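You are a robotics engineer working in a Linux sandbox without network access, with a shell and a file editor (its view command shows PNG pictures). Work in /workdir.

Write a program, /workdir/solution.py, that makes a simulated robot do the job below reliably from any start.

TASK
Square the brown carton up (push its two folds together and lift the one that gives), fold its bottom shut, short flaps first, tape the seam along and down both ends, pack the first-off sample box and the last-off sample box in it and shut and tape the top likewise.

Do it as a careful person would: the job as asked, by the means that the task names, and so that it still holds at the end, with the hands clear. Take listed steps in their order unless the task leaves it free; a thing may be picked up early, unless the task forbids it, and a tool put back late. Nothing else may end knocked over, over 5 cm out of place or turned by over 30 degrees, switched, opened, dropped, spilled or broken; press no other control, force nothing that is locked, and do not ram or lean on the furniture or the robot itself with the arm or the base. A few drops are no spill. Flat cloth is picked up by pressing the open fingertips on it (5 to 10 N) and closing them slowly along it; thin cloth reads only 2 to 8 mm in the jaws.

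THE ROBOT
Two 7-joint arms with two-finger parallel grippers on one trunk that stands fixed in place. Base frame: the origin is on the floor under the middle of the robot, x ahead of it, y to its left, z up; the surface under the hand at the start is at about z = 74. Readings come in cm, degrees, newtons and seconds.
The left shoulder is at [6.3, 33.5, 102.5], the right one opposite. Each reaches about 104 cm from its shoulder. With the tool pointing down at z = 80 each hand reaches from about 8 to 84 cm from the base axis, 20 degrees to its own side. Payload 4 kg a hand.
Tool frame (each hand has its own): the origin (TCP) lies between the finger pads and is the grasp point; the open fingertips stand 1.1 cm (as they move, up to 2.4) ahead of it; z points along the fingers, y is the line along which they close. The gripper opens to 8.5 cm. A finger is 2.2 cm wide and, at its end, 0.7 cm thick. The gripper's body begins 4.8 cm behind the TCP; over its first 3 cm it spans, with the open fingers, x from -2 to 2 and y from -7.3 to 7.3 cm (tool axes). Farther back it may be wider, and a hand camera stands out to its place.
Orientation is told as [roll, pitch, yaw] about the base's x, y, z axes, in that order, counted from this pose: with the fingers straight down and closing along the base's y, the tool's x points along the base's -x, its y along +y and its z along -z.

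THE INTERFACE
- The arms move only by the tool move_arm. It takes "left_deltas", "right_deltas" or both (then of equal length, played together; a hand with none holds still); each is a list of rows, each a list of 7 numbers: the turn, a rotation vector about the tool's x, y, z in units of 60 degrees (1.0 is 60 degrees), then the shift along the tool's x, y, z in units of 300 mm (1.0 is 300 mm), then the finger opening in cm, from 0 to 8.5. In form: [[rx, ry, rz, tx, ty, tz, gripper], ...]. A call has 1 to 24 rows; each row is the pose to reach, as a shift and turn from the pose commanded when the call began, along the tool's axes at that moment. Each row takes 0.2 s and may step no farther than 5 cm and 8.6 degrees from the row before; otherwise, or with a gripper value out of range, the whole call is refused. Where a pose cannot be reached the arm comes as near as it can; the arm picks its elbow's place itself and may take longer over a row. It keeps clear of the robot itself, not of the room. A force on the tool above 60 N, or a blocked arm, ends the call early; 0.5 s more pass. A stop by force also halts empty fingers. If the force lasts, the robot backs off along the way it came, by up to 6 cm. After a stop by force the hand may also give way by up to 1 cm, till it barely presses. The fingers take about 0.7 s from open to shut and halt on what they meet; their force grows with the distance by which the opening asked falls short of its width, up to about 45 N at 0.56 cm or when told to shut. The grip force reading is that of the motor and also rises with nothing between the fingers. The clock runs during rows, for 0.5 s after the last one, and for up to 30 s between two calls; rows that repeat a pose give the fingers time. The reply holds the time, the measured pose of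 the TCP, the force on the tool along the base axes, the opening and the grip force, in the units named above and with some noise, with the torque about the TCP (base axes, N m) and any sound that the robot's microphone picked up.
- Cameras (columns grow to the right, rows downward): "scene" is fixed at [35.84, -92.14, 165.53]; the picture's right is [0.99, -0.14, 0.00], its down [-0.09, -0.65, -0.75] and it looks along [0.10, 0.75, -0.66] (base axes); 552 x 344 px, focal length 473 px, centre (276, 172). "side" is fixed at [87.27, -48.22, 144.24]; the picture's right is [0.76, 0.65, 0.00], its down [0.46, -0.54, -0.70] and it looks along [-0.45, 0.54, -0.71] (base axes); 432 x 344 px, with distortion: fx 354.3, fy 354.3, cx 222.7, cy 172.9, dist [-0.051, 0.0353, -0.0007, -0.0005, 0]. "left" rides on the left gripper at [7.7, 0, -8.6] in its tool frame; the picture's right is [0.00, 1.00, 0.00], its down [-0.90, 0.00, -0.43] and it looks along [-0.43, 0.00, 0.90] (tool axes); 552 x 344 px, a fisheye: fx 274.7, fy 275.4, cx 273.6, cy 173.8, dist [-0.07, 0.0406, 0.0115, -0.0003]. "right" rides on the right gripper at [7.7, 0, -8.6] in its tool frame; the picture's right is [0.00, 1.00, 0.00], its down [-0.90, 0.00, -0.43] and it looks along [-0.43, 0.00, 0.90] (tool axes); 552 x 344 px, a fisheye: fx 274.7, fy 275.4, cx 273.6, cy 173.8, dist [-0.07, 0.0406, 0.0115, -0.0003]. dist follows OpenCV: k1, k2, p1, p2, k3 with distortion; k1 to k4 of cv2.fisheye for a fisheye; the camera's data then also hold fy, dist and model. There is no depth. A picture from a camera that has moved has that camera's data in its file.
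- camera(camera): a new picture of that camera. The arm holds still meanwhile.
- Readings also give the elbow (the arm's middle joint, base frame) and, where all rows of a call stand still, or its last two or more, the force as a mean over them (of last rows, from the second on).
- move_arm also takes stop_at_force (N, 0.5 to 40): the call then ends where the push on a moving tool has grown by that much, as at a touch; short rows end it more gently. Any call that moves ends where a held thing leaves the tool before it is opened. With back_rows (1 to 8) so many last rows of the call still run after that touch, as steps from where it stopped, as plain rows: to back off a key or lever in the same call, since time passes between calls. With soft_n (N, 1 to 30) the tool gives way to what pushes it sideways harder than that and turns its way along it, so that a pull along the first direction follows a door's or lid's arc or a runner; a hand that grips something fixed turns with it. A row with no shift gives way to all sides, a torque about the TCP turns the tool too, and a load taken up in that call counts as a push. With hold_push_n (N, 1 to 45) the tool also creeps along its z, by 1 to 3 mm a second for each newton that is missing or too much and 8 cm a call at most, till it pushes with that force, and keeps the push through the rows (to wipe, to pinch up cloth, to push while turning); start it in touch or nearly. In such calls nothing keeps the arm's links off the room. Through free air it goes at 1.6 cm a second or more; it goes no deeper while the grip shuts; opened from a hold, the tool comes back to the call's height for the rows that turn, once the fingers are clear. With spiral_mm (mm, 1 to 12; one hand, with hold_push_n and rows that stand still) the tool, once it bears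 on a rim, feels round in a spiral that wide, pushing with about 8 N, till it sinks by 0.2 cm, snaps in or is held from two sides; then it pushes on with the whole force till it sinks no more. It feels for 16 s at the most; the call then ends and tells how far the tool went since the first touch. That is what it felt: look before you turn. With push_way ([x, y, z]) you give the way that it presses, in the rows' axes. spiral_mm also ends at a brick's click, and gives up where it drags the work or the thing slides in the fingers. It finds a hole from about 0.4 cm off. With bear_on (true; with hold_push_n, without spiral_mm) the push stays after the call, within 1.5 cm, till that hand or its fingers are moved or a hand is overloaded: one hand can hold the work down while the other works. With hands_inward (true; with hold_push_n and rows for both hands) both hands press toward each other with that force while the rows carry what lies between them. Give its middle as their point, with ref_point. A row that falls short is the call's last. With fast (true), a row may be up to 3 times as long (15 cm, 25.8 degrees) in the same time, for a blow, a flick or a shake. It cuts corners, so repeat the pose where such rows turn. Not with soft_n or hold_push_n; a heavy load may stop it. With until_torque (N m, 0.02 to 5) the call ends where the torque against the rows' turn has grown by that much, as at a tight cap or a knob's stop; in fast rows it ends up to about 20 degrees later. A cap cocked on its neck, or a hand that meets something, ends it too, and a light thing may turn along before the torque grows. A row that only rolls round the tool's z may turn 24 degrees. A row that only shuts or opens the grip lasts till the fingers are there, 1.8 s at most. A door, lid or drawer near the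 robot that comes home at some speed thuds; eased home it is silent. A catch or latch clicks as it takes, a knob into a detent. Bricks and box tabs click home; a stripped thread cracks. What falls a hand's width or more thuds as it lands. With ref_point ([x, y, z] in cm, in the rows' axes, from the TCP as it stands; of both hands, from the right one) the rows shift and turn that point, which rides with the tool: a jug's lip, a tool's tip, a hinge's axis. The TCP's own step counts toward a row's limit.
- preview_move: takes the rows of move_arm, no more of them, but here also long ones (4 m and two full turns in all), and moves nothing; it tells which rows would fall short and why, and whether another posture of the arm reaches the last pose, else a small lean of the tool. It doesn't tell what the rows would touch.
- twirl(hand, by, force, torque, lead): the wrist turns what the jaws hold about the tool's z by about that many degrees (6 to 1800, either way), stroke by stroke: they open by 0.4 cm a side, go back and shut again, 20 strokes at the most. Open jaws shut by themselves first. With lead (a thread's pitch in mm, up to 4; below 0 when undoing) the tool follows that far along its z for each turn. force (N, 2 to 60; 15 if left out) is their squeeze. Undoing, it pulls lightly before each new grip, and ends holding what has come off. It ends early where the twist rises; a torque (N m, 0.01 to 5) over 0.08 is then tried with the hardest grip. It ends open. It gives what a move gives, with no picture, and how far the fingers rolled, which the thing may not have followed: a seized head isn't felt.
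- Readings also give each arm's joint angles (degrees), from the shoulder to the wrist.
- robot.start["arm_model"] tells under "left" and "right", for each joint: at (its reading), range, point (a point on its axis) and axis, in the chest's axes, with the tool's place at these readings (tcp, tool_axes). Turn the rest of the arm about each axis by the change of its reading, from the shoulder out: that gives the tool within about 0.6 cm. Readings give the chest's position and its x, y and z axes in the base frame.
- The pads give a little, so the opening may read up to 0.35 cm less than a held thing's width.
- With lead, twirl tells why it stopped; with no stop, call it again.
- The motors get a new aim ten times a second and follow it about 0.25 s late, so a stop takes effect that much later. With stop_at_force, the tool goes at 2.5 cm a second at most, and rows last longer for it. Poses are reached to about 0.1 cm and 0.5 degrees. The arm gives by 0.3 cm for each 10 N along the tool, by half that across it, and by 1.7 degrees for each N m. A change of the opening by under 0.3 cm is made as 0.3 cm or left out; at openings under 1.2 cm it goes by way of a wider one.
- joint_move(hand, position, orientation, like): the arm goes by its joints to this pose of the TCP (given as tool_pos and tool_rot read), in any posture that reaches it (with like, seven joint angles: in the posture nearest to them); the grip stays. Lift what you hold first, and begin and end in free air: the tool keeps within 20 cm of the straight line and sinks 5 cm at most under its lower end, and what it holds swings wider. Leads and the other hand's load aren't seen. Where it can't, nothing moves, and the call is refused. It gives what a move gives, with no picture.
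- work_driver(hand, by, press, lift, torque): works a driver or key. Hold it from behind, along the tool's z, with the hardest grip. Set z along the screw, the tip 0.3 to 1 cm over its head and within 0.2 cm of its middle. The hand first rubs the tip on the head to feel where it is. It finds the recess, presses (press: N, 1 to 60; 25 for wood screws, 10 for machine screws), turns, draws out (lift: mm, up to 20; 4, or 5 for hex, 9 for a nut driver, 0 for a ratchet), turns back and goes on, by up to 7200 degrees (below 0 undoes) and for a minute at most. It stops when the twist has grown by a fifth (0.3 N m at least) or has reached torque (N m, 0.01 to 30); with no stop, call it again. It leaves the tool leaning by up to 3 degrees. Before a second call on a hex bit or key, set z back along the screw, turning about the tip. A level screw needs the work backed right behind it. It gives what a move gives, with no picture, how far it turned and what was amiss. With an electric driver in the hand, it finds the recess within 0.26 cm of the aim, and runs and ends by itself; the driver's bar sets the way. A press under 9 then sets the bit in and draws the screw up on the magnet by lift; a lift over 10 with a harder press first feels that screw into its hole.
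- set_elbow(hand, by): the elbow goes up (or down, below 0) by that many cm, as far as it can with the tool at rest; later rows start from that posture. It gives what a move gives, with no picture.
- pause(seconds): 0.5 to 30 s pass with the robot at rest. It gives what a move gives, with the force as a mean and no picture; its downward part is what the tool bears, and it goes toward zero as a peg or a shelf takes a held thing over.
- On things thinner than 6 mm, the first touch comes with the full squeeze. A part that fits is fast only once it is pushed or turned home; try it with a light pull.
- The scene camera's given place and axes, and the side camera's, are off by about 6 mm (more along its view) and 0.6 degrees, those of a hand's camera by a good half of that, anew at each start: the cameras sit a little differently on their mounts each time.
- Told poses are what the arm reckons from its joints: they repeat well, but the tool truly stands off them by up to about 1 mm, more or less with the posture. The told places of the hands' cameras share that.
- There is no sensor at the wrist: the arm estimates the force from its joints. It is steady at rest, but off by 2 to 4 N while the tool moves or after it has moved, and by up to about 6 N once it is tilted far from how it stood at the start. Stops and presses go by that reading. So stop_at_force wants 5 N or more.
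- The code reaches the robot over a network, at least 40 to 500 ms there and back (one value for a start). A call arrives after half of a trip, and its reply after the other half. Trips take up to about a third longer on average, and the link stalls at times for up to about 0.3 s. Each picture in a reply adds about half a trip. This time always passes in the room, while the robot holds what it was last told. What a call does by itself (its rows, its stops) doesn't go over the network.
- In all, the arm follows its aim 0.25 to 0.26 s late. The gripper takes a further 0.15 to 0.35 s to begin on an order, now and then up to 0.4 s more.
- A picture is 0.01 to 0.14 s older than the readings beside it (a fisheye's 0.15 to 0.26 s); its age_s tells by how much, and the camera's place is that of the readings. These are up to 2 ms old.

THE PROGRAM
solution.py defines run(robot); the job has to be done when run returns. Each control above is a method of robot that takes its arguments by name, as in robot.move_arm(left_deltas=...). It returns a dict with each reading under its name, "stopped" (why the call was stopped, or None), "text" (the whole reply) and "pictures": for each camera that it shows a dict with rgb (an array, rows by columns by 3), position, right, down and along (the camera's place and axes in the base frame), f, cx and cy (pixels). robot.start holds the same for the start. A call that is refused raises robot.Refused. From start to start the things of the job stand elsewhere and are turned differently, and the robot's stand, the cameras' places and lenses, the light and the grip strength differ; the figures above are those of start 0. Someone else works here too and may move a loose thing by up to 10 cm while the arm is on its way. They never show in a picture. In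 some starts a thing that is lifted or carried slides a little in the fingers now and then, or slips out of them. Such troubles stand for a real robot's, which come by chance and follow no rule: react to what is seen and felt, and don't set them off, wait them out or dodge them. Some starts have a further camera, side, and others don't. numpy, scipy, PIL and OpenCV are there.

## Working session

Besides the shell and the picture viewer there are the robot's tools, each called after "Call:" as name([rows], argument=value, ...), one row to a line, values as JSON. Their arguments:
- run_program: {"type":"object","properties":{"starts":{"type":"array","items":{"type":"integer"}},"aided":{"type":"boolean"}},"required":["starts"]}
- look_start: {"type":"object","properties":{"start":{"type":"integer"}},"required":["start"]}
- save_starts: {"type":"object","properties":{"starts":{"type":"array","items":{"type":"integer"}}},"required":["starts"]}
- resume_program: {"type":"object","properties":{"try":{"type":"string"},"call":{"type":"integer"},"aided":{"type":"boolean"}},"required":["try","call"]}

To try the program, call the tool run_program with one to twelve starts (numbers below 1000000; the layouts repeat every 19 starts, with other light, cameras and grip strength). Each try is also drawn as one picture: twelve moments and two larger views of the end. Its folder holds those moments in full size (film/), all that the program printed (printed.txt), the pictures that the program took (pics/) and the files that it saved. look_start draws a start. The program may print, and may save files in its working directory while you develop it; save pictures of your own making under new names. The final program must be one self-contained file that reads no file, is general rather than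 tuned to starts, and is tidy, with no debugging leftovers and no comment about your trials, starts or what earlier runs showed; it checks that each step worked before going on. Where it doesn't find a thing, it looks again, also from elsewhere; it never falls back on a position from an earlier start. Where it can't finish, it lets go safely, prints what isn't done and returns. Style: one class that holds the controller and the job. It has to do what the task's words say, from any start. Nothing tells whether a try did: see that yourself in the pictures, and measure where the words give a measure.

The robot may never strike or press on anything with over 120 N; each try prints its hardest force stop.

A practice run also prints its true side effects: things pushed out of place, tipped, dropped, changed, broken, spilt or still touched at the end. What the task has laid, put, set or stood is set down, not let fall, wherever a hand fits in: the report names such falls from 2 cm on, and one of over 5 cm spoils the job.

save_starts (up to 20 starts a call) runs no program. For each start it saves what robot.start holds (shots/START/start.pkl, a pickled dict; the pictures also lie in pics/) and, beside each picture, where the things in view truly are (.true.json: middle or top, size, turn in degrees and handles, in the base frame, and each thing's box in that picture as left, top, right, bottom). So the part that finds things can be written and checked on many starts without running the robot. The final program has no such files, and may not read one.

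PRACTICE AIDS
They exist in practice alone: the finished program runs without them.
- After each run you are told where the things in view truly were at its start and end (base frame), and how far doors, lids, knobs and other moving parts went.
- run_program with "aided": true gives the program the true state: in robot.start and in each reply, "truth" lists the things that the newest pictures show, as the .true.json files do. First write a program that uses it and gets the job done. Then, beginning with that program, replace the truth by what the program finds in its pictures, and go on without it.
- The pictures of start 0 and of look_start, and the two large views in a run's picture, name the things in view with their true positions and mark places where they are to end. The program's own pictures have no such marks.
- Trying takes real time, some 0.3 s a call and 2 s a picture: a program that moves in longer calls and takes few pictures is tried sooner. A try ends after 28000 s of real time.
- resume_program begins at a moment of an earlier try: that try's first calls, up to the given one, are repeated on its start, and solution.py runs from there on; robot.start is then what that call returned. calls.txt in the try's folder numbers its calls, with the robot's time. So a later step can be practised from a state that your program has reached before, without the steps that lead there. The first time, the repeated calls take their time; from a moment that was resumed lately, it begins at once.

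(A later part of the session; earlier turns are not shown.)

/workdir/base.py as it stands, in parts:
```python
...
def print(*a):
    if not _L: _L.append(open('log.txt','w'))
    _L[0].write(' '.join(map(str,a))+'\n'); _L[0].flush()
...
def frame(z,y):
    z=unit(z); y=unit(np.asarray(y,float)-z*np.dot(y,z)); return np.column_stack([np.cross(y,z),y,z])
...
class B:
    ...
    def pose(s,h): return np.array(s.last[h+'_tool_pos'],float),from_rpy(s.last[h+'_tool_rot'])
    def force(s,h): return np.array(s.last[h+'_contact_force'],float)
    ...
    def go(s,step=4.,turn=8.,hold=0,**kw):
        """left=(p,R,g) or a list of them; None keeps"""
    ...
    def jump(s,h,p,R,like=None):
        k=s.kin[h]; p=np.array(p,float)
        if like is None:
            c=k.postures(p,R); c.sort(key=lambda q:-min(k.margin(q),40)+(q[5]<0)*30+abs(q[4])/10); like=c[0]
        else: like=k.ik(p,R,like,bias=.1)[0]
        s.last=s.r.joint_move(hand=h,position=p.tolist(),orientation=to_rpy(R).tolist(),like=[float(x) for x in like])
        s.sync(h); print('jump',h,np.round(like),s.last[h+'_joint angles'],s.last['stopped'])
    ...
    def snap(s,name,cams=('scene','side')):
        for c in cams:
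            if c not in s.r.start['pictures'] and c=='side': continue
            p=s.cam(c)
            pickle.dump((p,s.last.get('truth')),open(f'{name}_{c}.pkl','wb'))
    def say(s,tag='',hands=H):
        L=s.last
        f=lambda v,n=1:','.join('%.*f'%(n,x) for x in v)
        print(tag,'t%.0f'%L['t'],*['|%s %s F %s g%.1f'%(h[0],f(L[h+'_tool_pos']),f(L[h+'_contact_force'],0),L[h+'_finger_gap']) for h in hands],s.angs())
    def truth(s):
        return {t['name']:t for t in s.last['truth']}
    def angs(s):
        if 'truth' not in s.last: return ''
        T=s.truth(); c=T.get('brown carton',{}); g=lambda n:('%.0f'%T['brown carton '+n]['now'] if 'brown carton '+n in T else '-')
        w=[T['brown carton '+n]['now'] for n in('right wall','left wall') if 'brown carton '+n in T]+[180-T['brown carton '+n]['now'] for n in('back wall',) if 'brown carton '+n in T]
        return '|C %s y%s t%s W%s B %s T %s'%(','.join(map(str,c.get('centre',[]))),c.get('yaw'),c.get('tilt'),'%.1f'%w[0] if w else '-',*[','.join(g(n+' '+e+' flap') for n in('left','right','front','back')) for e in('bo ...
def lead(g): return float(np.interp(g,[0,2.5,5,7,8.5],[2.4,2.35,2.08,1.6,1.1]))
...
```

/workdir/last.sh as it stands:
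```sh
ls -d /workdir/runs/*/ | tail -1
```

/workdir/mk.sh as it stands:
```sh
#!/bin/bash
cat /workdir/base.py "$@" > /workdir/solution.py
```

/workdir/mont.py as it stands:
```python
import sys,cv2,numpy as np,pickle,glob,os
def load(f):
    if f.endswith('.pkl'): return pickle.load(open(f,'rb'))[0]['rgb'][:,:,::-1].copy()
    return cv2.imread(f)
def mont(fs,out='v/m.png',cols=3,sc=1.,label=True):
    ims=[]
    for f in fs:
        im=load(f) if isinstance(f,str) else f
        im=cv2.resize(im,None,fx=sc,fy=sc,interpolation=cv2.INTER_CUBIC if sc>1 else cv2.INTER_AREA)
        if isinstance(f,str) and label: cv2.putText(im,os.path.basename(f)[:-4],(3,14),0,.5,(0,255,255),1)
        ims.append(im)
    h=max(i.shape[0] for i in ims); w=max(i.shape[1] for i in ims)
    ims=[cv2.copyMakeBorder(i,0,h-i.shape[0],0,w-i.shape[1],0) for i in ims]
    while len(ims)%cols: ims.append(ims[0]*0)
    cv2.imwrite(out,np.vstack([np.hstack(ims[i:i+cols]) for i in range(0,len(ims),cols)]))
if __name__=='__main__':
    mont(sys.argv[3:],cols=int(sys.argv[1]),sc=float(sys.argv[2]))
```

```bash
cd /workdir
cat > e4.py <<'E'
def run(robot):
    b=B(robot); T=b.truth()
    c=np.array(T['brown carton']['centre']); c[2]=74
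    a=np.radians(T['brown carton']['yaw']); u=np.array([np.cos(a),np.sin(a),0]); v=np.cross(Z,u)
    P=lambda a,bb,z: c+a*u+bb*v+z*Z
    g=5.; gr=4.5
    def lean(side,deg):
        z=-Z*np.cos(np.radians(deg))-side*u*np.sin(np.radians(deg))
        return frame(z,-v*side)   # camera outside
    RL=lean(-1,0)
    al=np.radians(20); e=u*np.cos(al)-Z*np.sin(al); RR=frame(-u*np.sin(al)-Z*np.cos(al),e); print(RR[:,0])
    def at(R,p): return p-R[:,2]*lead(g)+R[:,0]*1.1
    def tip(p): return p-RR[:,2]*lead(gr)-e*gr/2
    b.jump('left',at(RL,P(-12,0,16)),RL); b.jump('right',tip(P(25,0,16)),RR); b.grip={'left':g,'right':gr}
    b.go(left=(at(RL,P(-11,0,1)),),right=(tip(P(25,0,1.3)),),step=3)
    b.say(); b.snap('a',['side'])
    b.go(left=[(at(RL,P(-11,0,.15)),),(at(RL,P(-10.1,0,.15)),)],right=[(tip(P(25,0,.35)),),(tip(P(24,0,.35)),)],step=.5); b.say()
    b.go(left=(at(RL,P(-10.1+.6,0,.15)),),right=(tip(P(23.4,0,.35)),),step=.3); b.say()
    for d in (.6,1.2,1.5,1.8,2.1,2.4,2.7,3.):
        b.go(left=(at(RL,P(-10.1+d,0,.15)),),right=(tip(P(23.9-d,0,2.6)),),step=.5); b.say(d)
        if b.truth()['brown carton left wall']['now']>4: break
    def fold(th,press=0):
        t=np.radians(th); return tip(P(10+14*np.cos(t)-.3+max(0,-1.5/np.tan(t)),0,14*np.sin(t)+.78-1.54-press))
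    b.go(left=(at(RL,P(-9.7,0,.15)),),right=(fold(15),),step=.7); b.say()
    for th in (30,45):
        b.go(right=(fold(th),),step=1); b.say(th)
    RL=lean(-1,30)
    b.go(left=(at(RL,P(-9.9,0,1.3)),RL)); b.say()
    for th in (60,75,90):
        b.go(right=(fold(th),),step=1); b.say(th)
    b.go(right=(fold(90,.4),),step=1); b.say('press')
    b.go(right=(None,),hold=5,hold_push_n=12,push_way=(RR.T@-Z).tolist()); b.say('hold')
    p0=b.cmd['right'][0]; print(p0-fold(90)); 
    b.go(right=(p0-.3*Z,)); b.say()
    b.go(left=[(at(RL,P(-12,0,2)),),(at(RL,P(-14,0,20)),),(at(RL,P(-30,0,22)),)]); b.say('left off')
    b.snap('b',['side'])
E
./mk.sh e4.py
```

```text
(no output)
```

Call:
run_program(starts=[3], aided=true)

```text
start 3: the program ran to its end; ended at 43 s after 26 calls; force stops 0; side effects: sample carton back is still touched; sample carton right is still touched; picture: runs/006_start3/film.png
truly, at the start (base frame, cm): brown carton middle [43.5, 1.8, 74.2], turned -79.0 degrees; first-off sample box middle [33.0, 26.8, 77.4], turned 150.0 degrees; brown carton inside top [39.1, 0.9, 81.3], turned -79.0 degrees; last-off sample box middle [54.5, 23.0, 77.4], turned 91.0 degrees; brown carton back wall middle [46.2, -11.9, 75.1], turned to 178.0 degrees (shut 90.0, open 0.0); brown carton back bottom flap middle [37.8, -13.6, 75.1], turned to 0.0 degrees (shut 90.0, open 0.0); brown carton right wall middle [46.8, -14.9, 74.4], turned to 2.0 degrees (shut 90.0, open 0.0); brown carton back top flap middle [54.7, -10.2, 75.1], turned to 0.0 degrees (shut 90.0, open 0.0); brown carton right bottom flap middle [38.7, -16.5, 74.4], turned to -0.0 degrees (shut 90.0, open 0.0); brown carton right top flap middle [54.9, -13.2, 74.4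], turned to -0.0 degrees (shut 90.0, open 0.0); brown carton left wall middle [42.9, 4.8, 74.8], turned to 2.0 degrees (shut 90.0, open 0.0); brown carton front bottom flap middle [35.0, 0.1, 74.2], turned to 0.0 degrees (shut 90.0, open 0.0); brown carton left bottom flap middle [34.8, 3.1, 74.8], turned to 0.0 degrees (shut 90.0, open 0.0); brown carton front top flap middle [51.9, 3.5, 74.2], turned to 0.0 degrees (shut 90.0, open 0.0); brown carton left top flap middle [51.0, 6.4, 74.8], turned to 0.0 degrees (shut 90.0, open 0.0); leaflet middle [75.4, -3.9, 87.3], turned -91.0 degrees
truly, at the end (base frame, cm): brown carton middle [42.1, 10.3, 79.3], turned -80.0 degrees; first-off sample box middle [33.0, 26.8, 77.4], turned 150.0 degrees; brown carton inside top [37.1, 13.2, 85.5], turned -80.0 degrees; last-off sample box middle [54.6, 23.9, 77.4], turned 83.0 degrees; brown carton right wall middle [44.7, -3.9, 88.3], turned to 2.0 degrees (shut 90.0, open 0.0); brown carton back wall middle [44.1, -1.0, 87.3], turned to 178.0 degrees (shut 90.0, open 0.0); brown carton left wall middle [41.6, 13.2, 78.3], turned to 2.0 degrees (shut 90.0, open 0.0); brown carton right top flap middle [52.8, -2.4, 88.3], turned to -0.0 degrees (shut 90.0, open 0.0); brown carton right bottom flap middle [36.5, -5.3, 88.3], turned to 0.0 degrees (shut 90.0, open 0.0); brown carton left bottom flap middle [33.5, 11.7, 78.3], turned to 0.0 degrees (shut 90.0, open 0.0); brown carton back top flap middle [52.6, 0.5, 87.3], turned to 0.0 degrees (shut 90.0, open 0.0); brown carton back bottom flap middle [35.6, -2.5, 87.3], turned to 0.0 degrees (shut 90.0, open 0.0); brown carton left top flap middle [49.7, 14.6, 78.3], turned to 0.7 degrees (shut 90.0, open 0.0); brown carton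 front bottom flap middle [33.6, 8.8, 79.3], turned to -0.0 degrees (shut 90.0, open 0.0); brown carton front top flap middle [50.6, 11.8, 79.3], turned to -0.6 degrees (shut 90.0, open 0.0); leaflet middle [75.4, -3.9, 87.3], turned -91.0 degrees
truly, parts that move: brown carton back wall turns from 90 (shut) to 0 (open) degrees: 178 at the start, 178 to 178 on the way, 178 at the end; brown carton back bottom flap turns from 90 (shut) to 0 (open) degrees: 0 at the start, 0 to 0 on the way, 0 at the end; brown carton right wall turns from 90 (shut) to 0 (open) degrees: 2 at the start, 2 to 2 on the way, 2 at the end; brown carton back top flap turns from 90 (shut) to 0 (open) degrees: 0 at the start, 0 to 0 on the way, 0 at the end; brown carton right bottom flap turns from 90 (shut) to 0 (open) degrees: -0 at the start, -0 to -0 on the way, 0 at the end; brown carton right top flap turns from 90 (shut) to 0 (open) degrees: -0 at the start, -0 to -0 on the way, -0 at the end; brown carton left wall turns from 90 (shut) to 0 (open) degrees: 2 at the start, 2 to 2.1 on the way, 2 at the end; brown carton front bottom flap turns from 90 (shut) to 0 (open) degrees: 0 at the start, 0 to 0 on the way, -0 at the end
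```

```bash
cd /workdir; cat $(./last.sh)log.txt; tail -3 $(./last.sh)calls.txt;  python3 mont.py 2 1.5 $(./last.sh)*.pkl
```

```text
[9.81627183e-01 1.90808995e-01 6.93889390e-18]
jump left [  46.   21.   24.  108.  -10.   54. -118.] [45.9, 20.7, 24.4, 107.8, -10.4, 53.6, -117.7] None
jump right [-13.  28. -21.  99. -12.  57.  12.] [-12.5, 27.8, -20.0, 99.1, -13.0, 57.1, 12.7] None
 t13 |l 41.1,13.6,77.1 F -0,-1,-0 g5.0 |r 48.0,-21.4,78.1 F 3,2,0 g4.5 |C 43.5,1.8,74.2 y-79.0 t0 W2.0 B 0,-0,0,0 T 0,-0,0,0
 t14 |l 41.4,12.7,76.2 F 1,-1,-1 g5.0 |r 47.9,-20.4,77.1 F 1,-0,0 g4.5 |C 43.5,1.8,74.2 y-79.0 t0 W2.0 B 0,-0,0,0 T 0,-,0,0
 t15 |l 41.4,12.5,76.2 F -0,7,0 g5.0 |r 47.8,-20.3,77.1 F 2,-7,-0 g4.6 |C 43.5,1.7,74.2 y-79.0 t0 W2.0 B 0,-0,0,0 T 0,-,0,0
0.6 t17 |l 41.4,12.5,76.2 F -1,7,1 g5.0 |r 47.8,-20.2,79.3 F 2,-6,-1 g4.6 |C 43.5,1.7,74.9 y-79.0 t4 W2.0 B 0,-0,0,0 T 0,-,0,0
1.2 t18 |l 41.4,12.5,76.2 F -3,16,4 g5.0 |r 47.9,-20.1,79.3 F 3,-13,1 g4.8 |C 43.5,1.7,74.9 y-78.0 t4 W2.0 B 0,-0,0,0 T 0,-,0,0
1.5 t20 |l 41.4,12.5,76.2 F -4,21,5 g5.0 |r 48.0,-20.1,79.4 F 3,-16,0 g4.9 |C 43.5,1.6,74.9 y-78.0 t4 W2.0 B 0,-0,-0,0 T 0,-,0,0
1.8 t20 |l 41.4,12.4,76.2 F -4,25,6 g5.0 |r 48.0,-20.0,79.5 F 4,-20,-0 g5.0 |C 43.6,1.6,74.9 y-78.0 t4 W2.0 B 0,-0,-0,0 T 0,-,0,0
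2.1 t21 |l 41.4,12.4,76.2 F -5,30,7 g5.0 |r 48.0,-19.9,79.4 F 5,-24,0 g5.0 |C 43.6,1.6,74.9 y-78.0 t4 W2.0 B 0,-0,-0,0 T 0,-,0,0
2.4 t22 |l 41.4,12.4,76.2 F -6,35,9 g5.1 |r 48.1,-19.9,79.5 F 5,-28,-0 g5.1 |C 43.6,1.6,74.9 y-78.0 t4 W2.0 B 0,-0,-0,0 T 0,-,0,0
2.7 t23 |l 41.4,12.4,76.2 F -7,38,10 g5.1 |r 48.2,-19.8,79.5 F 7,-32,0 g5.2 |C 43.6,1.6,74.9 y-78.0 t4 W2.0 B 0,-0,-0,0 T 0,-,0,0
3.0 t25 |l 41.5,12.3,76.2 F -8,43,11 g5.1 |r 48.2,-19.8,79.5 F 6,-36,2 g5.2 |C 43.6,1.6,74.9 y-78.0 t4 W2.0 B 0,-0,-0,0 T 0,-,0,0
 t26 |l 41.3,12.6,76.2 F -1,5,1 g5.0 |r 47.8,-20.1,79.7 F 2,-6,0 g4.6 |C 43.5,1.7,75.0 y-79.0 t5 W2.0 B 0,-0,-0,0 T 0,-,-0,0
30 t28 |l 41.2,12.9,76.2 F -0,11,1 g5.0 |r 47.7,-19.2,83.1 F 4,-13,-0 g4.8 |C 43.4,2.2,76.0 y-78.0 t10 W2.0 B 0,-0,-0,0 T 0,-,-0,0
45 t29 |l 41.2,13.0,76.1 F -3,12,-2 g5.0 |r 47.3,-16.8,86.0 F 2,-10,3 g4.8 |C 43.2,2.6,77.6 y-78.0 t20 W2.0 B 0,-0,-0,0 T 0,-,-0,0
 t31 |l 41.2,14.0,76.3 F -2,10,-2 g5.1 |r 47.4,-16.7,86.2 F 3,-11,4 g4.8 |C 43.3,2.8,78.3 y-79.0 t19 W2.0 B 0,-0,-0,0 T 0,-,-0,0
60 t33 |l 41.1,14.3,76.3 F -4,17,-4 g5.1 |r 47.0,-14.1,88.7 F 5,-13,11 g6.1 |C 43.3,3.6,79.3 y-78.0 t25 W2.0 B 0,-0,-0,0 T 0,-,-0,0
   >> stopped in row 4 (right hand): the held thing left the tool; the commanded pose is now the measured one
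   OFF right [0. 0. 0.] 0.0 [2.4, 29.5, -18.1, 101.0, -12.5, 49.0, 0.7]
STOP stopped in row 4 (right hand): the held thing left the tool; the commanded pose is now the measured one
75 t35 |l 41.1,14.6,76.4 F 1,2,0 g5.0 |r 46.7,-12.0,90.3 F 1,0,-0 g4.8 |C 43.3,4.7,79.3 y-79.0 t31 W2.0 B 0,-0,-0,0 T 0,-,-0,0
90 t37 |l 41.0,15.7,76.8 F -8,24,13 g5.2 |r 46.2,-8.5,91.0 F 8,-35,22 g6.5 |C 43.1,6.8,79.6 y-79.0 t33 W2.0 B 0,-0,-0,0 T 0,-,-0,0
press t39 |l 41.0,15.8,76.7 F -8,23,12 g5.2 |r 46.1,-8.4,90.5 F 7,-33,20 g7.2 |C 43.1,6.8,79.5 y-80.0 t32 W2.0 B 0,-0,-0,0 T 0,-,-0,0
hold t40 |l 41.0,15.8,76.8 F -9,25,12 g5.3 |r 46.0,-8.3,91.3 F 4,-33,17 g6.3 |C 43.0,7.0,79.7 y-80.0 t34 W2.0 B 0,-0,-0,0 T 0,-,-0,0
[ 0.92331586 -1.91721772  1.32515062]
 t41 |l 41.0,15.8,76.8 F -9,25,12 g5.3 |r 46.1,-8.4,91.1 F 5,-35,18 g6.3 |C 43.1,7.0,79.6 y-80.0 t33 W2.0 B 0,-0,-0,0 T 0,-,-0,0
   >> stopped in row 3 (left hand): the held thing left the tool; the commanded pose is now the measured one
   OFF left [0. 0. 0.] 0.0 [-22.8, 32.6, -33.7, 129.1, -35.6, 17.1, -73.2]
STOP stopped in row 3 (left hand): the held thing left the tool; the commanded pose is now the measured one
left off t42 |l 40.6,17.2,83.5 F -1,1,-0 g4.9 |r 45.1,-6.3,90.2 F -2,1,4 g5.0 |C 42.1,10.3,79.3 y-80.0 t31 W2.0 B 0,0,-0,0 T 1,-,-1,0
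24 41.3 s move_arm
25 42.5 s move_arm
26 42.6 s camera
```

View /workdir/v/m.png

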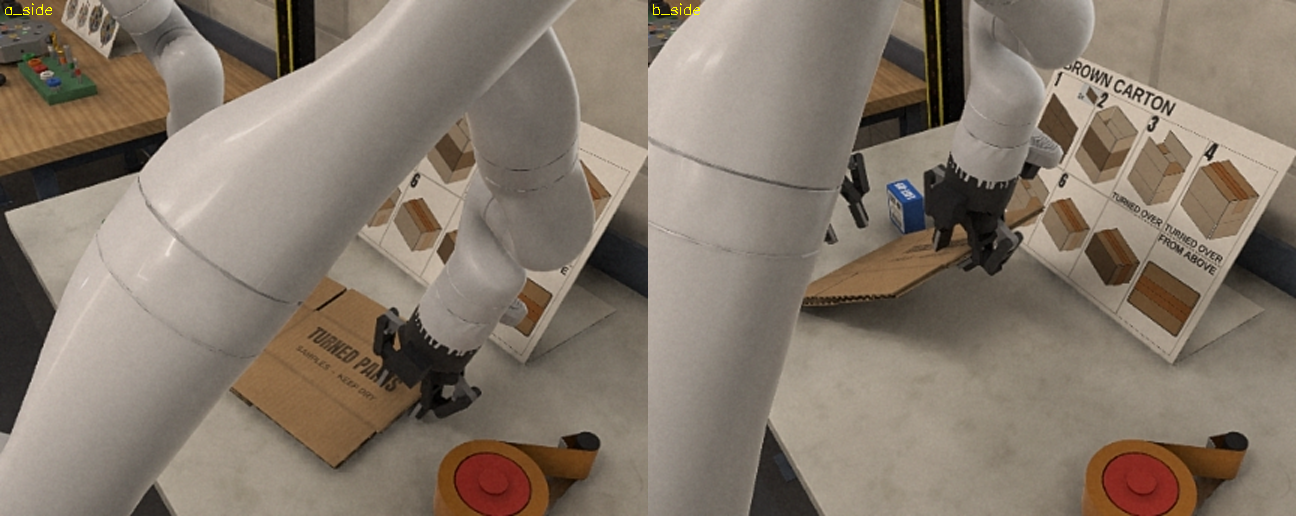

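```bash
cd /workdir; cat > e5.py <<'E'
def run(robot):
    b=B(robot); T=b.truth()
    c=np.array(T['brown carton']['centre']); c[2]=74
    a=np.radians(T['brown carton']['yaw']); u=np.array([np.cos(a),np.sin(a),0]); v=np.cross(Z,u)
    P=lambda a,bb,z: c+a*u+bb*v+z*Z
    g=5.
    def lean(side,deg):
        z=-Z*np.cos(np.radians(deg))-side*u*np.sin(np.radians(deg))
        return frame(z,-v*side)   # camera outside
    def at(R,p): return p-R[:,2]*lead(g)+R[:,0]*1.1+Z*max(0,-2.2*R[2,0])
    RL=lean(-1,0); RR=lean(1,0)
    b.jump('left',at(RL,P(-12,0,16)),RL); b.jump('right',at(RR,P(25,0,16)),RR); b.grip={'left':g,'right':g}
    W=lambda: b.truth()['brown carton left wall']['now']
    for l,r,lift in [(0,0,0),(0,0,1),(0,0,5),(0,-6,2.5),(6,0,2.5),(6,-6,2.5),(-5,0,2.5),(0,-12,2.5),(12,0,2.5)]:
        RL=lean(-1,l); RR=lean(1,r)
        c=np.array(b.truth()['brown carton']['centre']); c[2]=74
        b.go(left=[(at(RL,P(-11,0,3)),RL),(at(RL,P(-11,0,.15)),),(at(RL,P(-9.6,0,.15)),)],right=[(at(RR,P(25,0,3)),RR),(at(RR,P(25,0,.15)),),(at(RR,P(23.5,0,.15)),)],step=1.5)
        w0=W()
        for d in np.arange(.6,3.1,.3):
            b.go(left=(at(RL,P(-10.1+d,0,.15)),),right=(at(RR,P(24-d-lift**2/68,0,.15+lift)),),step=1)
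            if W()>w0+.8: break
            F=(b.force('left')@u,b.force('right')@u)
        tl=[np.degrees(np.arcsin(b.pose(h)[1][:,2]@u))*s for h,s in(('left',1),('right',-1))]
        print((l,r,lift),'w0',w0,'d %.1f'%d,'F',np.round(F),'lean',np.round(tl,1),b.angs()[:42])
        b.go(left=[(at(RL,P(-10,0,.15)),),(at(RL,P(-11,0,.15)),)],right=[(at(RR,P(24,0,.15+lift)),),(at(RR,P(24,0,.3)),),(at(RR,P(25,0,.3)),)],step=1)
        if W()>2.15:
            RR=lean(1,0)
            b.go(right=[(at(RR,P(25,0,7)),RR),(at(RR,P(10,0,7)),),(at(RR,P(10,0,3)),),(at(RR,P(10,0,1.6)),)],step=3)
            z=1.6
            while W()>2.1 and z>.5:
                z-=max(.04,(W()-2)*.2); b.go(right=(at(RR,P(10,0,z)),))
            b.go(right=[(at(RR,P(10,0,4)),),(at(RR,P(25,0,4)),)])
E
./mk.sh e5.py
```

```text
(no output)
```

Call:
run_program(starts=[3], aided=true)

```text
start 3: the program ran to its end; ended at 109 s after 84 calls; force stops 0; side effects: none; picture: runs/007_start3/film.png
truly, at the start (base frame, cm): brown carton middle [43.5, 1.8, 74.2], turned -79.0 degrees; first-off sample box middle [33.0, 26.8, 77.4], turned 150.0 degrees; brown carton inside top [39.1, 0.9, 81.3], turned -79.0 degrees; last-off sample box middle [54.5, 23.0, 77.4], turned 91.0 degrees; brown carton back wall middle [46.2, -11.9, 75.1], turned to 178.0 degrees (shut 90.0, open 0.0); brown carton back bottom flap middle [37.8, -13.6, 75.1], turned to 0.0 degrees (shut 90.0, open 0.0); brown carton right wall middle [46.8, -14.9, 74.4], turned to 2.0 degrees (shut 90.0, open 0.0); brown carton back top flap middle [54.7, -10.2, 75.1], turned to 0.0 degrees (shut 90.0, open 0.0); brown carton right bottom flap middle [38.7, -16.5, 74.4], turned to -0.0 degrees (shut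 90.0, open 0.0); brown carton right top flap middle [54.9, -13.2, 74.4], turned to -0.0 degrees (shut 90.0, open 0.0); brown carton left wall middle [42.9, 4.8, 74.8], turned to 2.0 degrees (shut 90.0, open 0.0); brown carton front bottom flap middle [35.0, 0.1, 74.2], turned to 0.0 degrees (shut 90.0, open 0.0); brown carton left bottom flap middle [34.8, 3.1, 74.8], turned to 0.0 degrees (shut 90.0, open 0.0); brown carton front top flap middle [51.9, 3.5, 74.2], turned to 0.0 degrees (shut 90.0, open 0.0); brown carton left top flap middle [51.0, 6.4, 74.8], turned to 0.0 degrees (shut 90.0, open 0.0); leaflet middle [75.4, -3.9, 87.3], turned -91.0 degrees
truly, at the end (base frame, cm): brown carton middle [43.7, 0.4, 74.2], turned -79.0 degrees; first-off sample box middle [33.0, 26.8, 77.4], turned 150.0 degrees; brown carton inside top [39.4, -0.4, 81.3], turned -79.0 degrees; last-off sample box middle [54.5, 23.0, 77.4], turned 91.0 degrees; brown carton right wall middle [47.0, -16.3, 74.4], turned to 2.0 degrees (shut 90.0, open 0.0); brown carton left wall middle [43.2, 3.4, 74.8], turned to 2.0 degrees (shut 90.0, open 0.0); brown carton back wall middle [46.4, -13.3, 75.1], turned to 178.0 degrees (shut 90.0, open 0.0); brown carton right top flap middle [55.1, -14.7, 74.4], turned to 0.1 degrees (shut 90.0, open 0.0); brown carton right bottom flap middle [38.9, -17.9, 74.4], turned to -0.0 degrees (shut 90.0, open 0.0); brown carton left top flap middle [51.3, 4.9, 74.8], turned to 0.1 degrees (shut 90.0, open 0.0); brown carton left bottom flap middle [35.1, 1.8, 74.8], turned to 0.1 degrees (shut 90.0, open 0.0); brown carton back top flap middle [54.9, -11.7, 75.0], turned to 0.3 degrees (shut 90.0, open 0.0); red tape gun middle [42.8, -39.1, 76.9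], turned 19.0 degrees; brown carton back bottom flap middle [37.9, -15.0, 75.0], turned to 0.3 degrees (shut 90.0, open 0.0); brown carton front top flap middle [52.2, 2.1, 74.2], turned to 0.1 degrees (shut 90.0, open 0.0); brown carton front bottom flap middle [35.3, -1.2, 74.2], turned to 0.1 degrees (shut 90.0, open 0.0)
truly, parts that move: brown carton back wall turns from 90 (shut) to 0 (open) degrees: 178 at the start, 167.1 to 178 on the way, 178 at the end; brown carton back bottom flap turns from 90 (shut) to 0 (open) degrees: 0 at the start, 0 to 0.3 on the way, 0.3 at the end; brown carton right wall turns from 90 (shut) to 0 (open) degrees: 2 at the start, 2 to 12.9 on the way, 2 at the end; brown carton back top flap turns from 90 (shut) to 0 (open) degrees: 0 at the start, 0 to 0.3 on the way, 0.3 at the end; brown carton right bottom flap turns from 90 (shut) to 0 (open) degrees: -0 at the start, -0.1 to -0 on the way, -0 at the end; brown carton right top flap turns from 90 (shut) to 0 (open) degrees: -0 at the start, -0.1 to 0.1 on the way, 0.1 at the end; brown carton left wall turns from 90 (shut) to 0 (open) degrees: 2 at the start, 2 to 12.9 on the way, 2 at the end; brown carton front bottom flap turns from 90 (shut) to 0 (open) degrees: 0 at the start, 0 to 0.1 on the way, 0.1 at the end
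```

```bash
cd /workdir; cat $(./last.sh)log.txt
```

```text
jump left [  46.   21.   24.  108.  -10.   54. -118.] [46.0, 20.6, 24.7, 107.9, -10.9, 53.6, -117.2] None
jump right [ 15.  25.   4. 100.  -2.  56. -89.] [16.0, 24.6, 5.6, 99.8, -2.8, 56.0, -88.2] None
(0, 0, 0) w0 2.0 d 3.0 F [-47.  45.] lean [-3. -2.] |C 43.5,1.9,74.2 y-79.0 t0 W2.0 B 0,-0,0,0
(0, 0, 1) w0 2.0 d 2.1 F [-29.  25.] lean [-2.1 -1.6] |C 43.2,1.9,74.2 y-78.0 t0 W5.9 B 0,-0,0,0
(0, 0, 5) w0 2.0 d 3.0 F [-46.  40.] lean [-2.9 -2.4] |C 43.2,2.0,75.7 y-78.0 t9 W2.0 B 0,-0,0,0
(0, -6, 2.5) w0 2.0 d 1.8 F [-24.  22.] lean [-1.9 -7.2] |C 43.5,1.1,74.2 y-79.0 t0 W12.5 B 0,0,-0,
(6, 0, 2.5) w0 2.0 d 2.1 F [-27.  24.] lean [ 3.7 -1.5] |C 43.6,1.1,74.2 y-79.0 t0 W12.2 B 0,-0,0,
(6, -6, 2.5) w0 2.0 d 1.5 F [-18.  18.] lean [ 4.4 -7. ] |C 43.5,1.1,74.2 y-79.0 t0 W12.4 B 0,-0,0,
(-5, 0, 2.5) w0 2.0 d 3.0 F [-47.  44.] lean [-8.3 -2.4] |C 43.5,1.2,74.9 y-79.0 t4 W2.0 B 0,0,0,0 
(0, -12, 2.5) w0 2.0 d 2.4 F [-34.  28.] lean [ -2.7 -13.8] |C 43.8,0.4,74.2 y-79.0 t0 W12.9 B 0,-0,0,
(12, 0, 2.5) w0 2.0 d 3.0 F [-47.  44.] lean [ 9.2 -2.5] |C 43.8,0.4,74.9 y-79.0 t4 W2.0 B 0,-0,0,0
   >> stopped in row 7 (left hand): the held thing left the tool; the commanded pose is now the measured one
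   OFF left [0. 0. 0.] 0.0 [22.6, 37.4, 0.1, 120.9, -33.2, 17.9, -92.2]
   OFF right [0. 0. 0.] 0.0 [14.7, 39.8, 4.7, 108.4, -5.7, 32.0, -85.4]
STOP stopped in row 7 (left hand): the held thing left the tool; the commanded pose is now the measured one
```

```bash
cd /workdir
python3 - <<'E'
s=open('e4.py').read()
i=s.index("    b.jump('left'"); j=s.index("    def fold(")
s=s[:i]+'''    def at(R,p): return p-R[:,2]*lead(g)+R[:,0]*1.1+Z*max(0,-2.2*R[2,0])
    RL=lean(-1,6); RI=lean(1,-6)
    b.jump('left',at(RL,P(-12,0,16)),RL); b.jump('right',at(RI,P(25,0,16)),RI); b.grip={'left':g,'right':g}
    b.go(left=(at(RL,P(-11,0,2)),),right=(at(RI,P(25,0,2)),))
    b.go(left=[(at(RL,P(-11,0,.15)),),(at(RL,P(-9.6,0,.15)),)],right=[(at(RI,P(25,0,.15)),),(at(RI,P(23.5,0,.15)),)],step=1.)
    b.go(left=[(at(RL,P(-9.5,0,.15)),),(at(RL,P(-8,0,.15)),),(at(RL,P(-9.5,0,.15)),)],right=[(at(RI,P(23.3,0,2.65)),),(at(RI,P(21.8,0,2.65)),),(at(RI,P(22.6,0,4.5)),)],step=.5); b.say()
    b.go(right=[(at(RI,P(25,0,4.5)),),(at(RI,P(25,0,10)),),(tip(P(25,0,8)),RR,gr)]); b.say()
    b.go(right=(tip(P(25,0,3)),)); b.say()
'''+s[j:]
s=s.replace("def at(R,p): return p-R[:,2]*lead(g)+R[:,0]*1.1\n","pass\n")
s=s.replace("b.go(left=(at(RL,P(-9.7,0,.15)),),right=(fold(15),),step=.7)","b.go(left=(at(RL,P(-9.9,0,.15)),),right=(fold(20),),step=.7)")
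s=s.replace("P(-9.9,0,1.3)","P(-9.9,0,.2)")
s+='''    for th in (100,110,120,130,140,150):
        b.go(right=(fold(th,.4),),step=1); b.say(th)
        b.go(right=(None,),hold=2,hold_push_n=12,push_way=(RR.T@-Z).tolist()); b.say('hold')
    b.snap('c',['side'])
    for th in (130,110,100,90,80):
        b.go(right=(fold(th,-1.5),),step=1.5); b.say(th)
'''
open('e4.py','w').write(s)
E
./mk.sh e4.py
```

```text
(no output)
```

Call:
run_program(starts=[3], aided=true)

```text
start 3: the program ran to its end; ended at 65 s after 37 calls; force stops 0; side effects: none; picture: runs/008_start3/film.png
truly, at the start (base frame, cm): brown carton middle [43.5, 1.8, 74.2], turned -79.0 degrees; first-off sample box middle [33.0, 26.8, 77.4], turned 150.0 degrees; brown carton inside top [39.1, 0.9, 81.3], turned -79.0 degrees; last-off sample box middle [54.5, 23.0, 77.4], turned 91.0 degrees; brown carton back wall middle [46.2, -11.9, 75.1], turned to 178.0 degrees (shut 90.0, open 0.0); brown carton back bottom flap middle [37.8, -13.6, 75.1], turned to 0.0 degrees (shut 90.0, open 0.0); brown carton right wall middle [46.8, -14.9, 74.4], turned to 2.0 degrees (shut 90.0, open 0.0); brown carton back top flap middle [54.7, -10.2, 75.1], turned to 0.0 degrees (shut 90.0, open 0.0); brown carton right bottom flap middle [38.7, -16.5, 74.4], turned to -0.0 degrees (shut 90.0, open 0.0); brown carton right top flap middle [54.9, -13.2, 74.4], turned to -0.0 degrees (shut 90.0, open 0.0); brown carton left wall middle [42.9, 4.8, 74.8], turned to 2.0 degrees (shut 90.0, open 0.0); brown carton front bottom flap middle [35.0, 0.1, 74.2], turned to 0.0 degrees (shut 90.0, open 0.0); brown carton left bottom flap middle [34.8, 3.1, 74.8], turned to 0.0 degrees (shut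 90.0, open 0.0); brown carton front top flap middle [51.9, 3.5, 74.2], turned to 0.0 degrees (shut 90.0, open 0.0); brown carton left top flap middle [51.0, 6.4, 74.8], turned to 0.0 degrees (shut 90.0, open 0.0); leaflet middle [75.4, -3.9, 87.3], turned -91.0 degrees
truly, at the end (base frame, cm): brown carton middle [43.6, 1.2, 74.2], turned -79.0 degrees; first-off sample box middle [33.0, 26.8, 77.4], turned 150.0 degrees; brown carton inside top [39.3, 0.3, 81.4], turned -79.0 degrees; last-off sample box middle [54.5, 23.0, 77.4], turned 91.0 degrees; brown carton back wall middle [46.3, -12.5, 75.1], turned to 178.0 degrees (shut 90.0, open 0.0); brown carton right wall middle [46.9, -15.5, 74.4], turned to 2.0 degrees (shut 90.0, open 0.0); brown carton back top flap middle [54.8, -10.9, 75.0], turned to 0.1 degrees (shut 90.0, open 0.0); brown carton back bottom flap middle [37.9, -14.2, 75.0], turned to 0.1 degrees (shut 90.0, open 0.0); brown carton right top flap middle [55.0, -13.9, 74.4], turned to -0.0 degrees (shut 90.0, open 0.0); brown carton right bottom flap middle [38.8, -17.1, 74.4], turned to -0.0 degrees (shut 90.0, open 0.0); brown carton left wall middle [43.0, 4.2, 74.8], turned to 2.0 degrees (shut 90.0, open 0.0); brown carton front top flap middle [52.1, 2.9, 74.2], turned to -0.0 degrees (shut 90.0, open 0.0); brown carton front bottom flap middle [35.2, -0.5, 74.2], turned to -0.0 degrees (shut 90.0, open 0.0); brown carton left top flap middle [51.1, 5.7, 74.8], turned to 0.1 degrees (shut 90.0, open 0.0); brown carton left bottom flap middle [35.0, 2.6, 74.8], turned to 0.1 degrees (shut 90.0, open 0.0); leaflet middle [75.4, -3.9, 87.3], turned -91.0 degrees
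truly, parts that move: brown carton back wall turns from 90 (shut) to 0 (open) degrees: 178 at the start, 177.9 to 178 on the way, 178 at the end; brown carton back bottom flap turns from 90 (shut) to 0 (open) degrees: 0 at the start, 0 to 0.1 on the way, 0.1 at the end; brown carton right wall turns from 90 (shut) to 0 (open) degrees: 2 at the start, 2 to 2.1 on the way, 2 at the end; brown carton back top flap turns from 90 (shut) to 0 (open) degrees: 0 at the start, 0 to 0.1 on the way, 0.1 at the end; brown carton right bottom flap turns from 90 (shut) to 0 (open) degrees: -0 at the start, -0 to -0 on the way, -0 at the end; brown carton right top flap turns from 90 (shut) to 0 (open) degrees: -0 at the start, -0 to -0 on the way, -0 at the end; brown carton left wall turns from 90 (shut) to 0 (open) degrees: 2 at the start, 2 to 2.1 on the way, 2 at the end; brown carton front bottom flap turns from 90 (shut) to 0 (open) degrees: 0 at the start, 0 to 0 on the way, -0 at the end
```

```bash
cd /workdir; cat $(./last.sh)log.txt | sed 's/ B .*//'; tail -1 $(./last.sh)calls.txt;  python3 mont.py 2 1.2 $(./last.sh)*.pkl
```

```text
[9.81627183e-01 1.90808995e-01 6.93889390e-18]
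jump left [  12.   19.  -15.  110.   -0.   48. -127.] [13.4, 18.4, -12.8, 110.7, -0.9, 47.5, -125.8] None
jump right [ 22.  25.   8. 100.   3.  56. -96.] [23.1, 25.0, 9.2, 99.4, 2.6, 56.6, -95.2] None
 t23 |l 41.2,13.0,76.3 F -3,12,4 g5.1 |r 48.1,-22.2,80.7 F 3,-16,-0 g5.0 |C 43.4,2.0,75.5 y-79.0 t7 W2.1
 t27 |l 41.4,12.4,76.3 F 1,-1,1 g5.0 |r 48.1,-21.3,84.8 F 0,2,-0 g4.5 |C 43.6,1.2,74.2 y-79.0 t0 W2.0
 t28 |l 41.4,12.4,76.3 F 0,-0,1 g5.0 |r 48.0,-21.4,79.8 F -0,1,2 g4.5 |C 43.6,1.2,74.2 y-79.0 t0 W2.0
 t29 |l 41.3,12.8,76.4 F 0,1,-1 g5.0 |r 47.6,-19.2,80.8 F 0,1,-1 g4.5 |C 43.6,1.2,74.2 y-79.0 t0 W2.0
30 t30 |l 41.3,12.8,76.3 F 0,1,-1 g5.0 |r 47.4,-18.2,83.0 F 1,1,-1 g4.5 |C 43.6,1.2,74.2 y-79.0 t0 W2.0
45 t32 |l 41.3,12.8,76.4 F 0,1,-1 g5.0 |r 47.0,-16.0,85.9 F -1,1,-0 g4.5 |C 43.6,1.2,74.2 y-79.0 t0 W2.0
 t33 |l 41.2,13.5,76.7 F 0,2,0 g5.0 |r 47.0,-16.1,85.9 F 2,-0,-2 g4.5 |C 43.6,1.2,74.2 y-79.0 t0 W2.0
60 t35 |l 41.2,13.5,76.6 F -0,1,-0 g5.0 |r 46.4,-13.2,88.2 F 0,1,-2 g4.5 |C 43.6,1.2,74.2 y-79.0 t0 W2.0
75 t36 |l 41.2,13.5,76.6 F -0,1,-0 g5.0 |r 45.7,-9.8,89.6 F 2,-2,-0 g4.5 |C 43.6,1.2,74.2 y-79.0 t0 W2.0
90 t38 |l 41.2,13.5,76.6 F -0,2,-0 g5.0 |r 45.1,-6.3,90.0 F 0,-1,1 g4.5 |C 43.6,1.2,74.2 y-79.0 t0 W2.0
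press t38 |l 41.2,13.5,76.6 F -0,1,-0 g5.0 |r 45.1,-6.3,89.6 F 1,-1,3 g4.5 |C 43.6,1.2,74.2 y-79.0 t0 W2.0
hold t40 |l 41.2,13.5,76.6 F -0,1,-1 g5.0 |r 45.1,-6.4,87.8 F -1,1,1 g4.5 |C 43.6,1.2,74.2 y-79.0 t0 W2.0
[-0.00668414  0.00278228 -2.19484938]
 t41 |l 41.2,13.5,76.6 F -0,1,-0 g5.0 |r 45.1,-6.3,87.5 F 0,1,-1 g4.5 |C 43.6,1.2,74.2 y-79.0 t0 W2.0
left off t44 |l 37.4,33.2,98.5 F -0,-2,-0 g5.0 |r 45.1,-6.3,87.5 F -2,2,1 g4.5 |C 43.6,1.2,74.2 y-79.0 t0 W2.0
100 t46 |l 37.4,33.2,98.5 F -1,0,-1 g5.0 |r 44.7,-4.2,89.4 F -0,-2,-2 g4.5 |C 43.6,1.2,74.2 y-79.0 t0 W2.0
hold t47 |l 37.4,33.2,98.5 F -1,0,-1 g5.0 |r 44.7,-4.2,87.8 F -1,1,1 g4.5 |C 43.6,1.2,74.2 y-79.0 t0 W2.0
110 t48 |l 37.4,33.2,98.5 F -1,0,-1 g5.0 |r 44.2,-2.2,88.8 F 1,-1,-2 g4.5 |C 43.6,1.2,74.2 y-79.0 t0 W2.0
hold t49 |l 37.4,33.2,98.5 F -1,-0,-1 g5.0 |r 44.3,-2.1,87.2 F 4,1,0 g4.5 |C 43.6,1.2,74.2 y-79.0 t0 W2.0
120 t50 |l 37.4,33.2,98.5 F -1,0,-1 g5.0 |r 43.9,-0.4,87.7 F 1,-0,-0 g4.5 |C 43.6,1.2,74.2 y-79.0 t0 W2.0
hold t52 |l 37.4,33.2,98.5 F -1,0,-1 g5.0 |r 43.9,-0.4,86.3 F 1,-0,2 g4.5 |C 43.6,1.2,74.2 y-79.0 t0 W2.0
130 t52 |l 37.4,33.2,98.5 F -1,0,-1 g5.0 |r 43.6,1.2,86.4 F 3,-1,-0 g4.5 |C 43.6,1.2,74.2 y-79.0 t0 W2.0
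hold t54 |l 37.4,33.2,98.5 F -1,0,-1 g5.0 |r 43.6,1.2,84.8 F 2,-1,1 g4.5 |C 43.6,1.2,74.2 y-79.0 t0 W2.0
140 t55 |l 37.4,33.2,98.5 F -1,0,-1 g5.0 |r 43.4,2.5,84.6 F 1,-1,0 g4.5 |C 43.6,1.2,74.2 y-79.0 t0 W2.0
hold t56 |l 37.4,33.2,98.5 F -1,0,-1 g5.0 |r 43.4,2.4,83.5 F 0,1,0 g4.5 |C 43.6,1.2,74.2 y-79.0 t0 W2.0
150 t57 |l 37.4,33.2,98.5 F -1,0,-1 g5.0 |r 43.3,3.0,82.7 F 0,3,1 g4.5 |C 43.6,1.2,74.2 y-79.0 t0 W2.0
hold t58 |l 37.4,33.2,98.5 F -1,0,-1 g5.0 |r 43.3,3.0,81.5 F 1,1,2 g4.5 |C 43.6,1.2,74.2 y-79.0 t0 W2.0
130 t60 |l 37.4,33.2,98.5 F -1,0,-1 g5.0 |r 43.6,1.3,88.3 F 0,3,-3 g4.5 |C 43.6,1.2,74.2 y-79.0 t0 W2.0
110 t62 |l 37.4,33.2,98.5 F -1,0,-1 g5.0 |r 44.3,-2.2,90.7 F 1,5,-1 g4.5 |C 43.6,1.2,74.2 y-79.0 t0 W2.0
100 t62 |l 37.4,33.2,98.5 F -1,0,-1 g5.0 |r 44.7,-4.2,91.3 F 1,2,-0 g4.5 |C 43.6,1.2,74.2 y-79.0 t0 W2.0
90 t64 |l 37.4,33.2,98.5 F -1,0,-1 g5.0 |r 45.1,-6.3,91.5 F 1,3,-2 g4.5 |C 43.6,1.2,74.2 y-79.0 t0 W2.0
80 t65 |l 37.4,33.2,98.5 F -0,0,-1 g5.0 |r 45.6,-8.8,91.2 F -1,3,0 g4.5 |C 43.6,1.2,74.2 y-79.0 t0 W2.0
37 64.6 s move_arm
```

View /workdir/v/m.png

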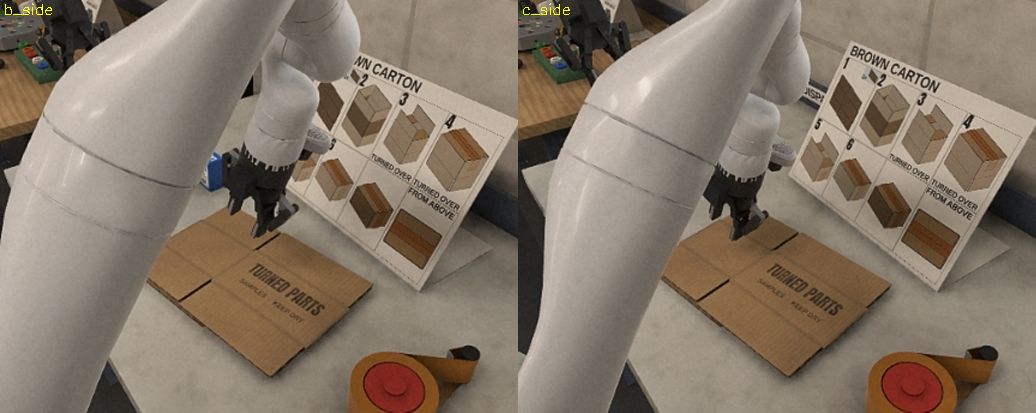

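```bash
cd /workdir; python3 - <<'E'
s=open('e5.py').read()
s=s.replace("for l,r,lift in [(0,0,0),(0,0,1),(0,0,5),(0,-6,2.5),(6,0,2.5),(6,-6,2.5),(-5,0,2.5),(0,-12,2.5),(12,0,2.5)]:","for l,r,lift in [(4,-4,1.5),(4,-9,1.5),(8,-4,1.5),(1,-4,1.5),(6,-6,2.5),(4,1,1.5),(4,-4,.7),(4,-4,1.5)]:")
s=s.replace("at(RL,P(-11,0,.15))","at(RL,P(-11,0,zl))").replace("at(RL,P(-9.6,0,.15))","at(RL,P(-9.6,0,zl))").replace("P(-10.1+d,0,.15)","P(-10.1+d,0,zl)").replace("g=5.\n","g=5.; zl=-.05\n")
s=s.replace("np.arange(.6,3.1,.3)","np.arange(.9,3.1,.3)")
s=s.replace("F=(b.force('left')@u,b.force('right')@u)","F=(b.force('left')@u,b.force('right')@u,b.force('left')[2])").replace("w0=W()","w0=W(); F=0")
open('e5.py','w').write(s)
E
./mk.sh e5.py
```

```text
(no output)
```

Call:
run_program(starts=[8], aided=true)

```text
start 8: the program ran to its end; ended at 97 s after 54 calls; force stops 0; side effects: none; picture: runs/009_start8/film.png
truly, at the start (base frame, cm): brown carton middle [56.1, -2.6, 74.2], turned -106.0 degrees; first-off sample box middle [43.5, 25.0, 77.4], turned -2.0 degrees; brown carton inside top [51.9, -1.4, 81.3], turned -106.0 degrees; last-off sample box middle [49.2, 13.7, 77.4], turned 87.0 degrees; brown carton back wall middle [52.3, -16.1, 75.1], turned to 178.0 degrees (shut 90.0, open 0.0); brown carton right wall middle [51.5, -19.0, 74.4], turned to 2.0 degrees (shut 90.0, open 0.0); brown carton back bottom flap middle [44.0, -13.7, 75.1], turned to 0.0 degrees (shut 90.0, open 0.0); brown carton back top flap middle [60.6, -18.4, 75.1], turned to 0.0 degrees (shut 90.0, open 0.0); brown carton right bottom flap middle [43.5, -16.7, 74.4], turned to -0.0 degrees (shut 90.0, open 0.0); brown carton right top flap middle [59.4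, -21.2, 74.4], turned to -0.0 degrees (shut 90.0, open 0.0); brown carton left bottom flap middle [49.0, 2.6, 74.8], turned to 0.0 degrees (shut 90.0, open 0.0); brown carton front bottom flap middle [47.8, -0.2, 74.2], turned to 0.0 degrees (shut 90.0, open 0.0); brown carton left wall middle [57.0, 0.3, 74.8], turned to 2.0 degrees (shut 90.0, open 0.0); brown carton front top flap middle [64.4, -5.0, 74.2], turned to 0.0 degrees (shut 90.0, open 0.0); red tape gun middle [47.5, -43.3, 76.9], turned 12.0 degrees; brown carton left top flap middle [64.9, -2.0, 74.8], turned to 0.0 degrees (shut 90.0, open 0.0)
truly, at the end (base frame, cm): brown carton middle [55.9, -1.7, 74.2], turned -105.0 degrees; first-off sample box middle [43.5, 25.0, 77.4], turned -2.0 degrees; brown carton inside top [51.6, -0.6, 81.3], turned -105.0 degrees; last-off sample box middle [49.4, 14.1, 77.4], turned 86.0 degrees; brown carton left wall middle [56.7, 1.2, 74.8], turned to 2.0 degrees (shut 90.0, open 0.0); brown carton right wall middle [51.5, -18.2, 74.4], turned to 2.0 degrees (shut 90.0, open 0.0); brown carton back wall middle [52.3, -15.2, 75.1], turned to 178.0 degrees (shut 90.0, open 0.0); brown carton right bottom flap middle [43.5, -16.0, 74.4], turned to -0.1 degrees (shut 90.0, open 0.0); brown carton left top flap middle [64.7, -1.0, 74.8], turned to 0.0 degrees (shut 90.0, open 0.0); brown carton left bottom flap middle [48.8, 3.3, 74.8], turned to 0.2 degrees (shut 90.0, open 0.0); brown carton right top flap middle [59.4, -20.3, 74.4], turned to -0.0 degrees (shut 90.0, open 0.0); brown carton back bottom flap middle [43.9, -13.0, 75.1], turned to 0.0 degrees (shut 90.0, open 0.0); brown carton front top flap middle [64.3, -4.0, 74.2], turned to 0.0 degrees (shut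 90.0, open 0.0); brown carton front bottom flap middle [47.6, 0.5, 74.2], turned to 0.2 degrees (shut 90.0, open 0.0); brown carton back top flap middle [60.6, -17.5, 75.1], turned to 0.1 degrees (shut 90.0, open 0.0); red tape gun middle [47.5, -43.3, 76.9], turned 12.0 degrees
truly, parts that move: brown carton back wall turns from 90 (shut) to 0 (open) degrees: 178 at the start, 168.3 to 178 on the way, 178 at the end; brown carton right wall turns from 90 (shut) to 0 (open) degrees: 2 at the start, 2 to 11.8 on the way, 2 at the end; brown carton back bottom flap turns from 90 (shut) to 0 (open) degrees: 0 at the start, 0 to 0 on the way, 0 at the end; brown carton back top flap turns from 90 (shut) to 0 (open) degrees: 0 at the start, 0 to 0.1 on the way, 0.1 at the end; brown carton right bottom flap turns from 90 (shut) to 0 (open) degrees: -0 at the start, -0.1 to -0 on the way, -0.1 at the end; brown carton right top flap turns from 90 (shut) to 0 (open) degrees: -0 at the start, -0.1 to -0 on the way, -0 at the end; brown carton left bottom flap turns from 90 (shut) to 0 (open) degrees: 0 at the start, 0 to 0.2 on the way, 0.2 at the end; brown carton front bottom flap turns from 90 (shut) to 0 (open) degrees: 0 at the start, 0 to 0.2 on the way, 0.2 at the end
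```

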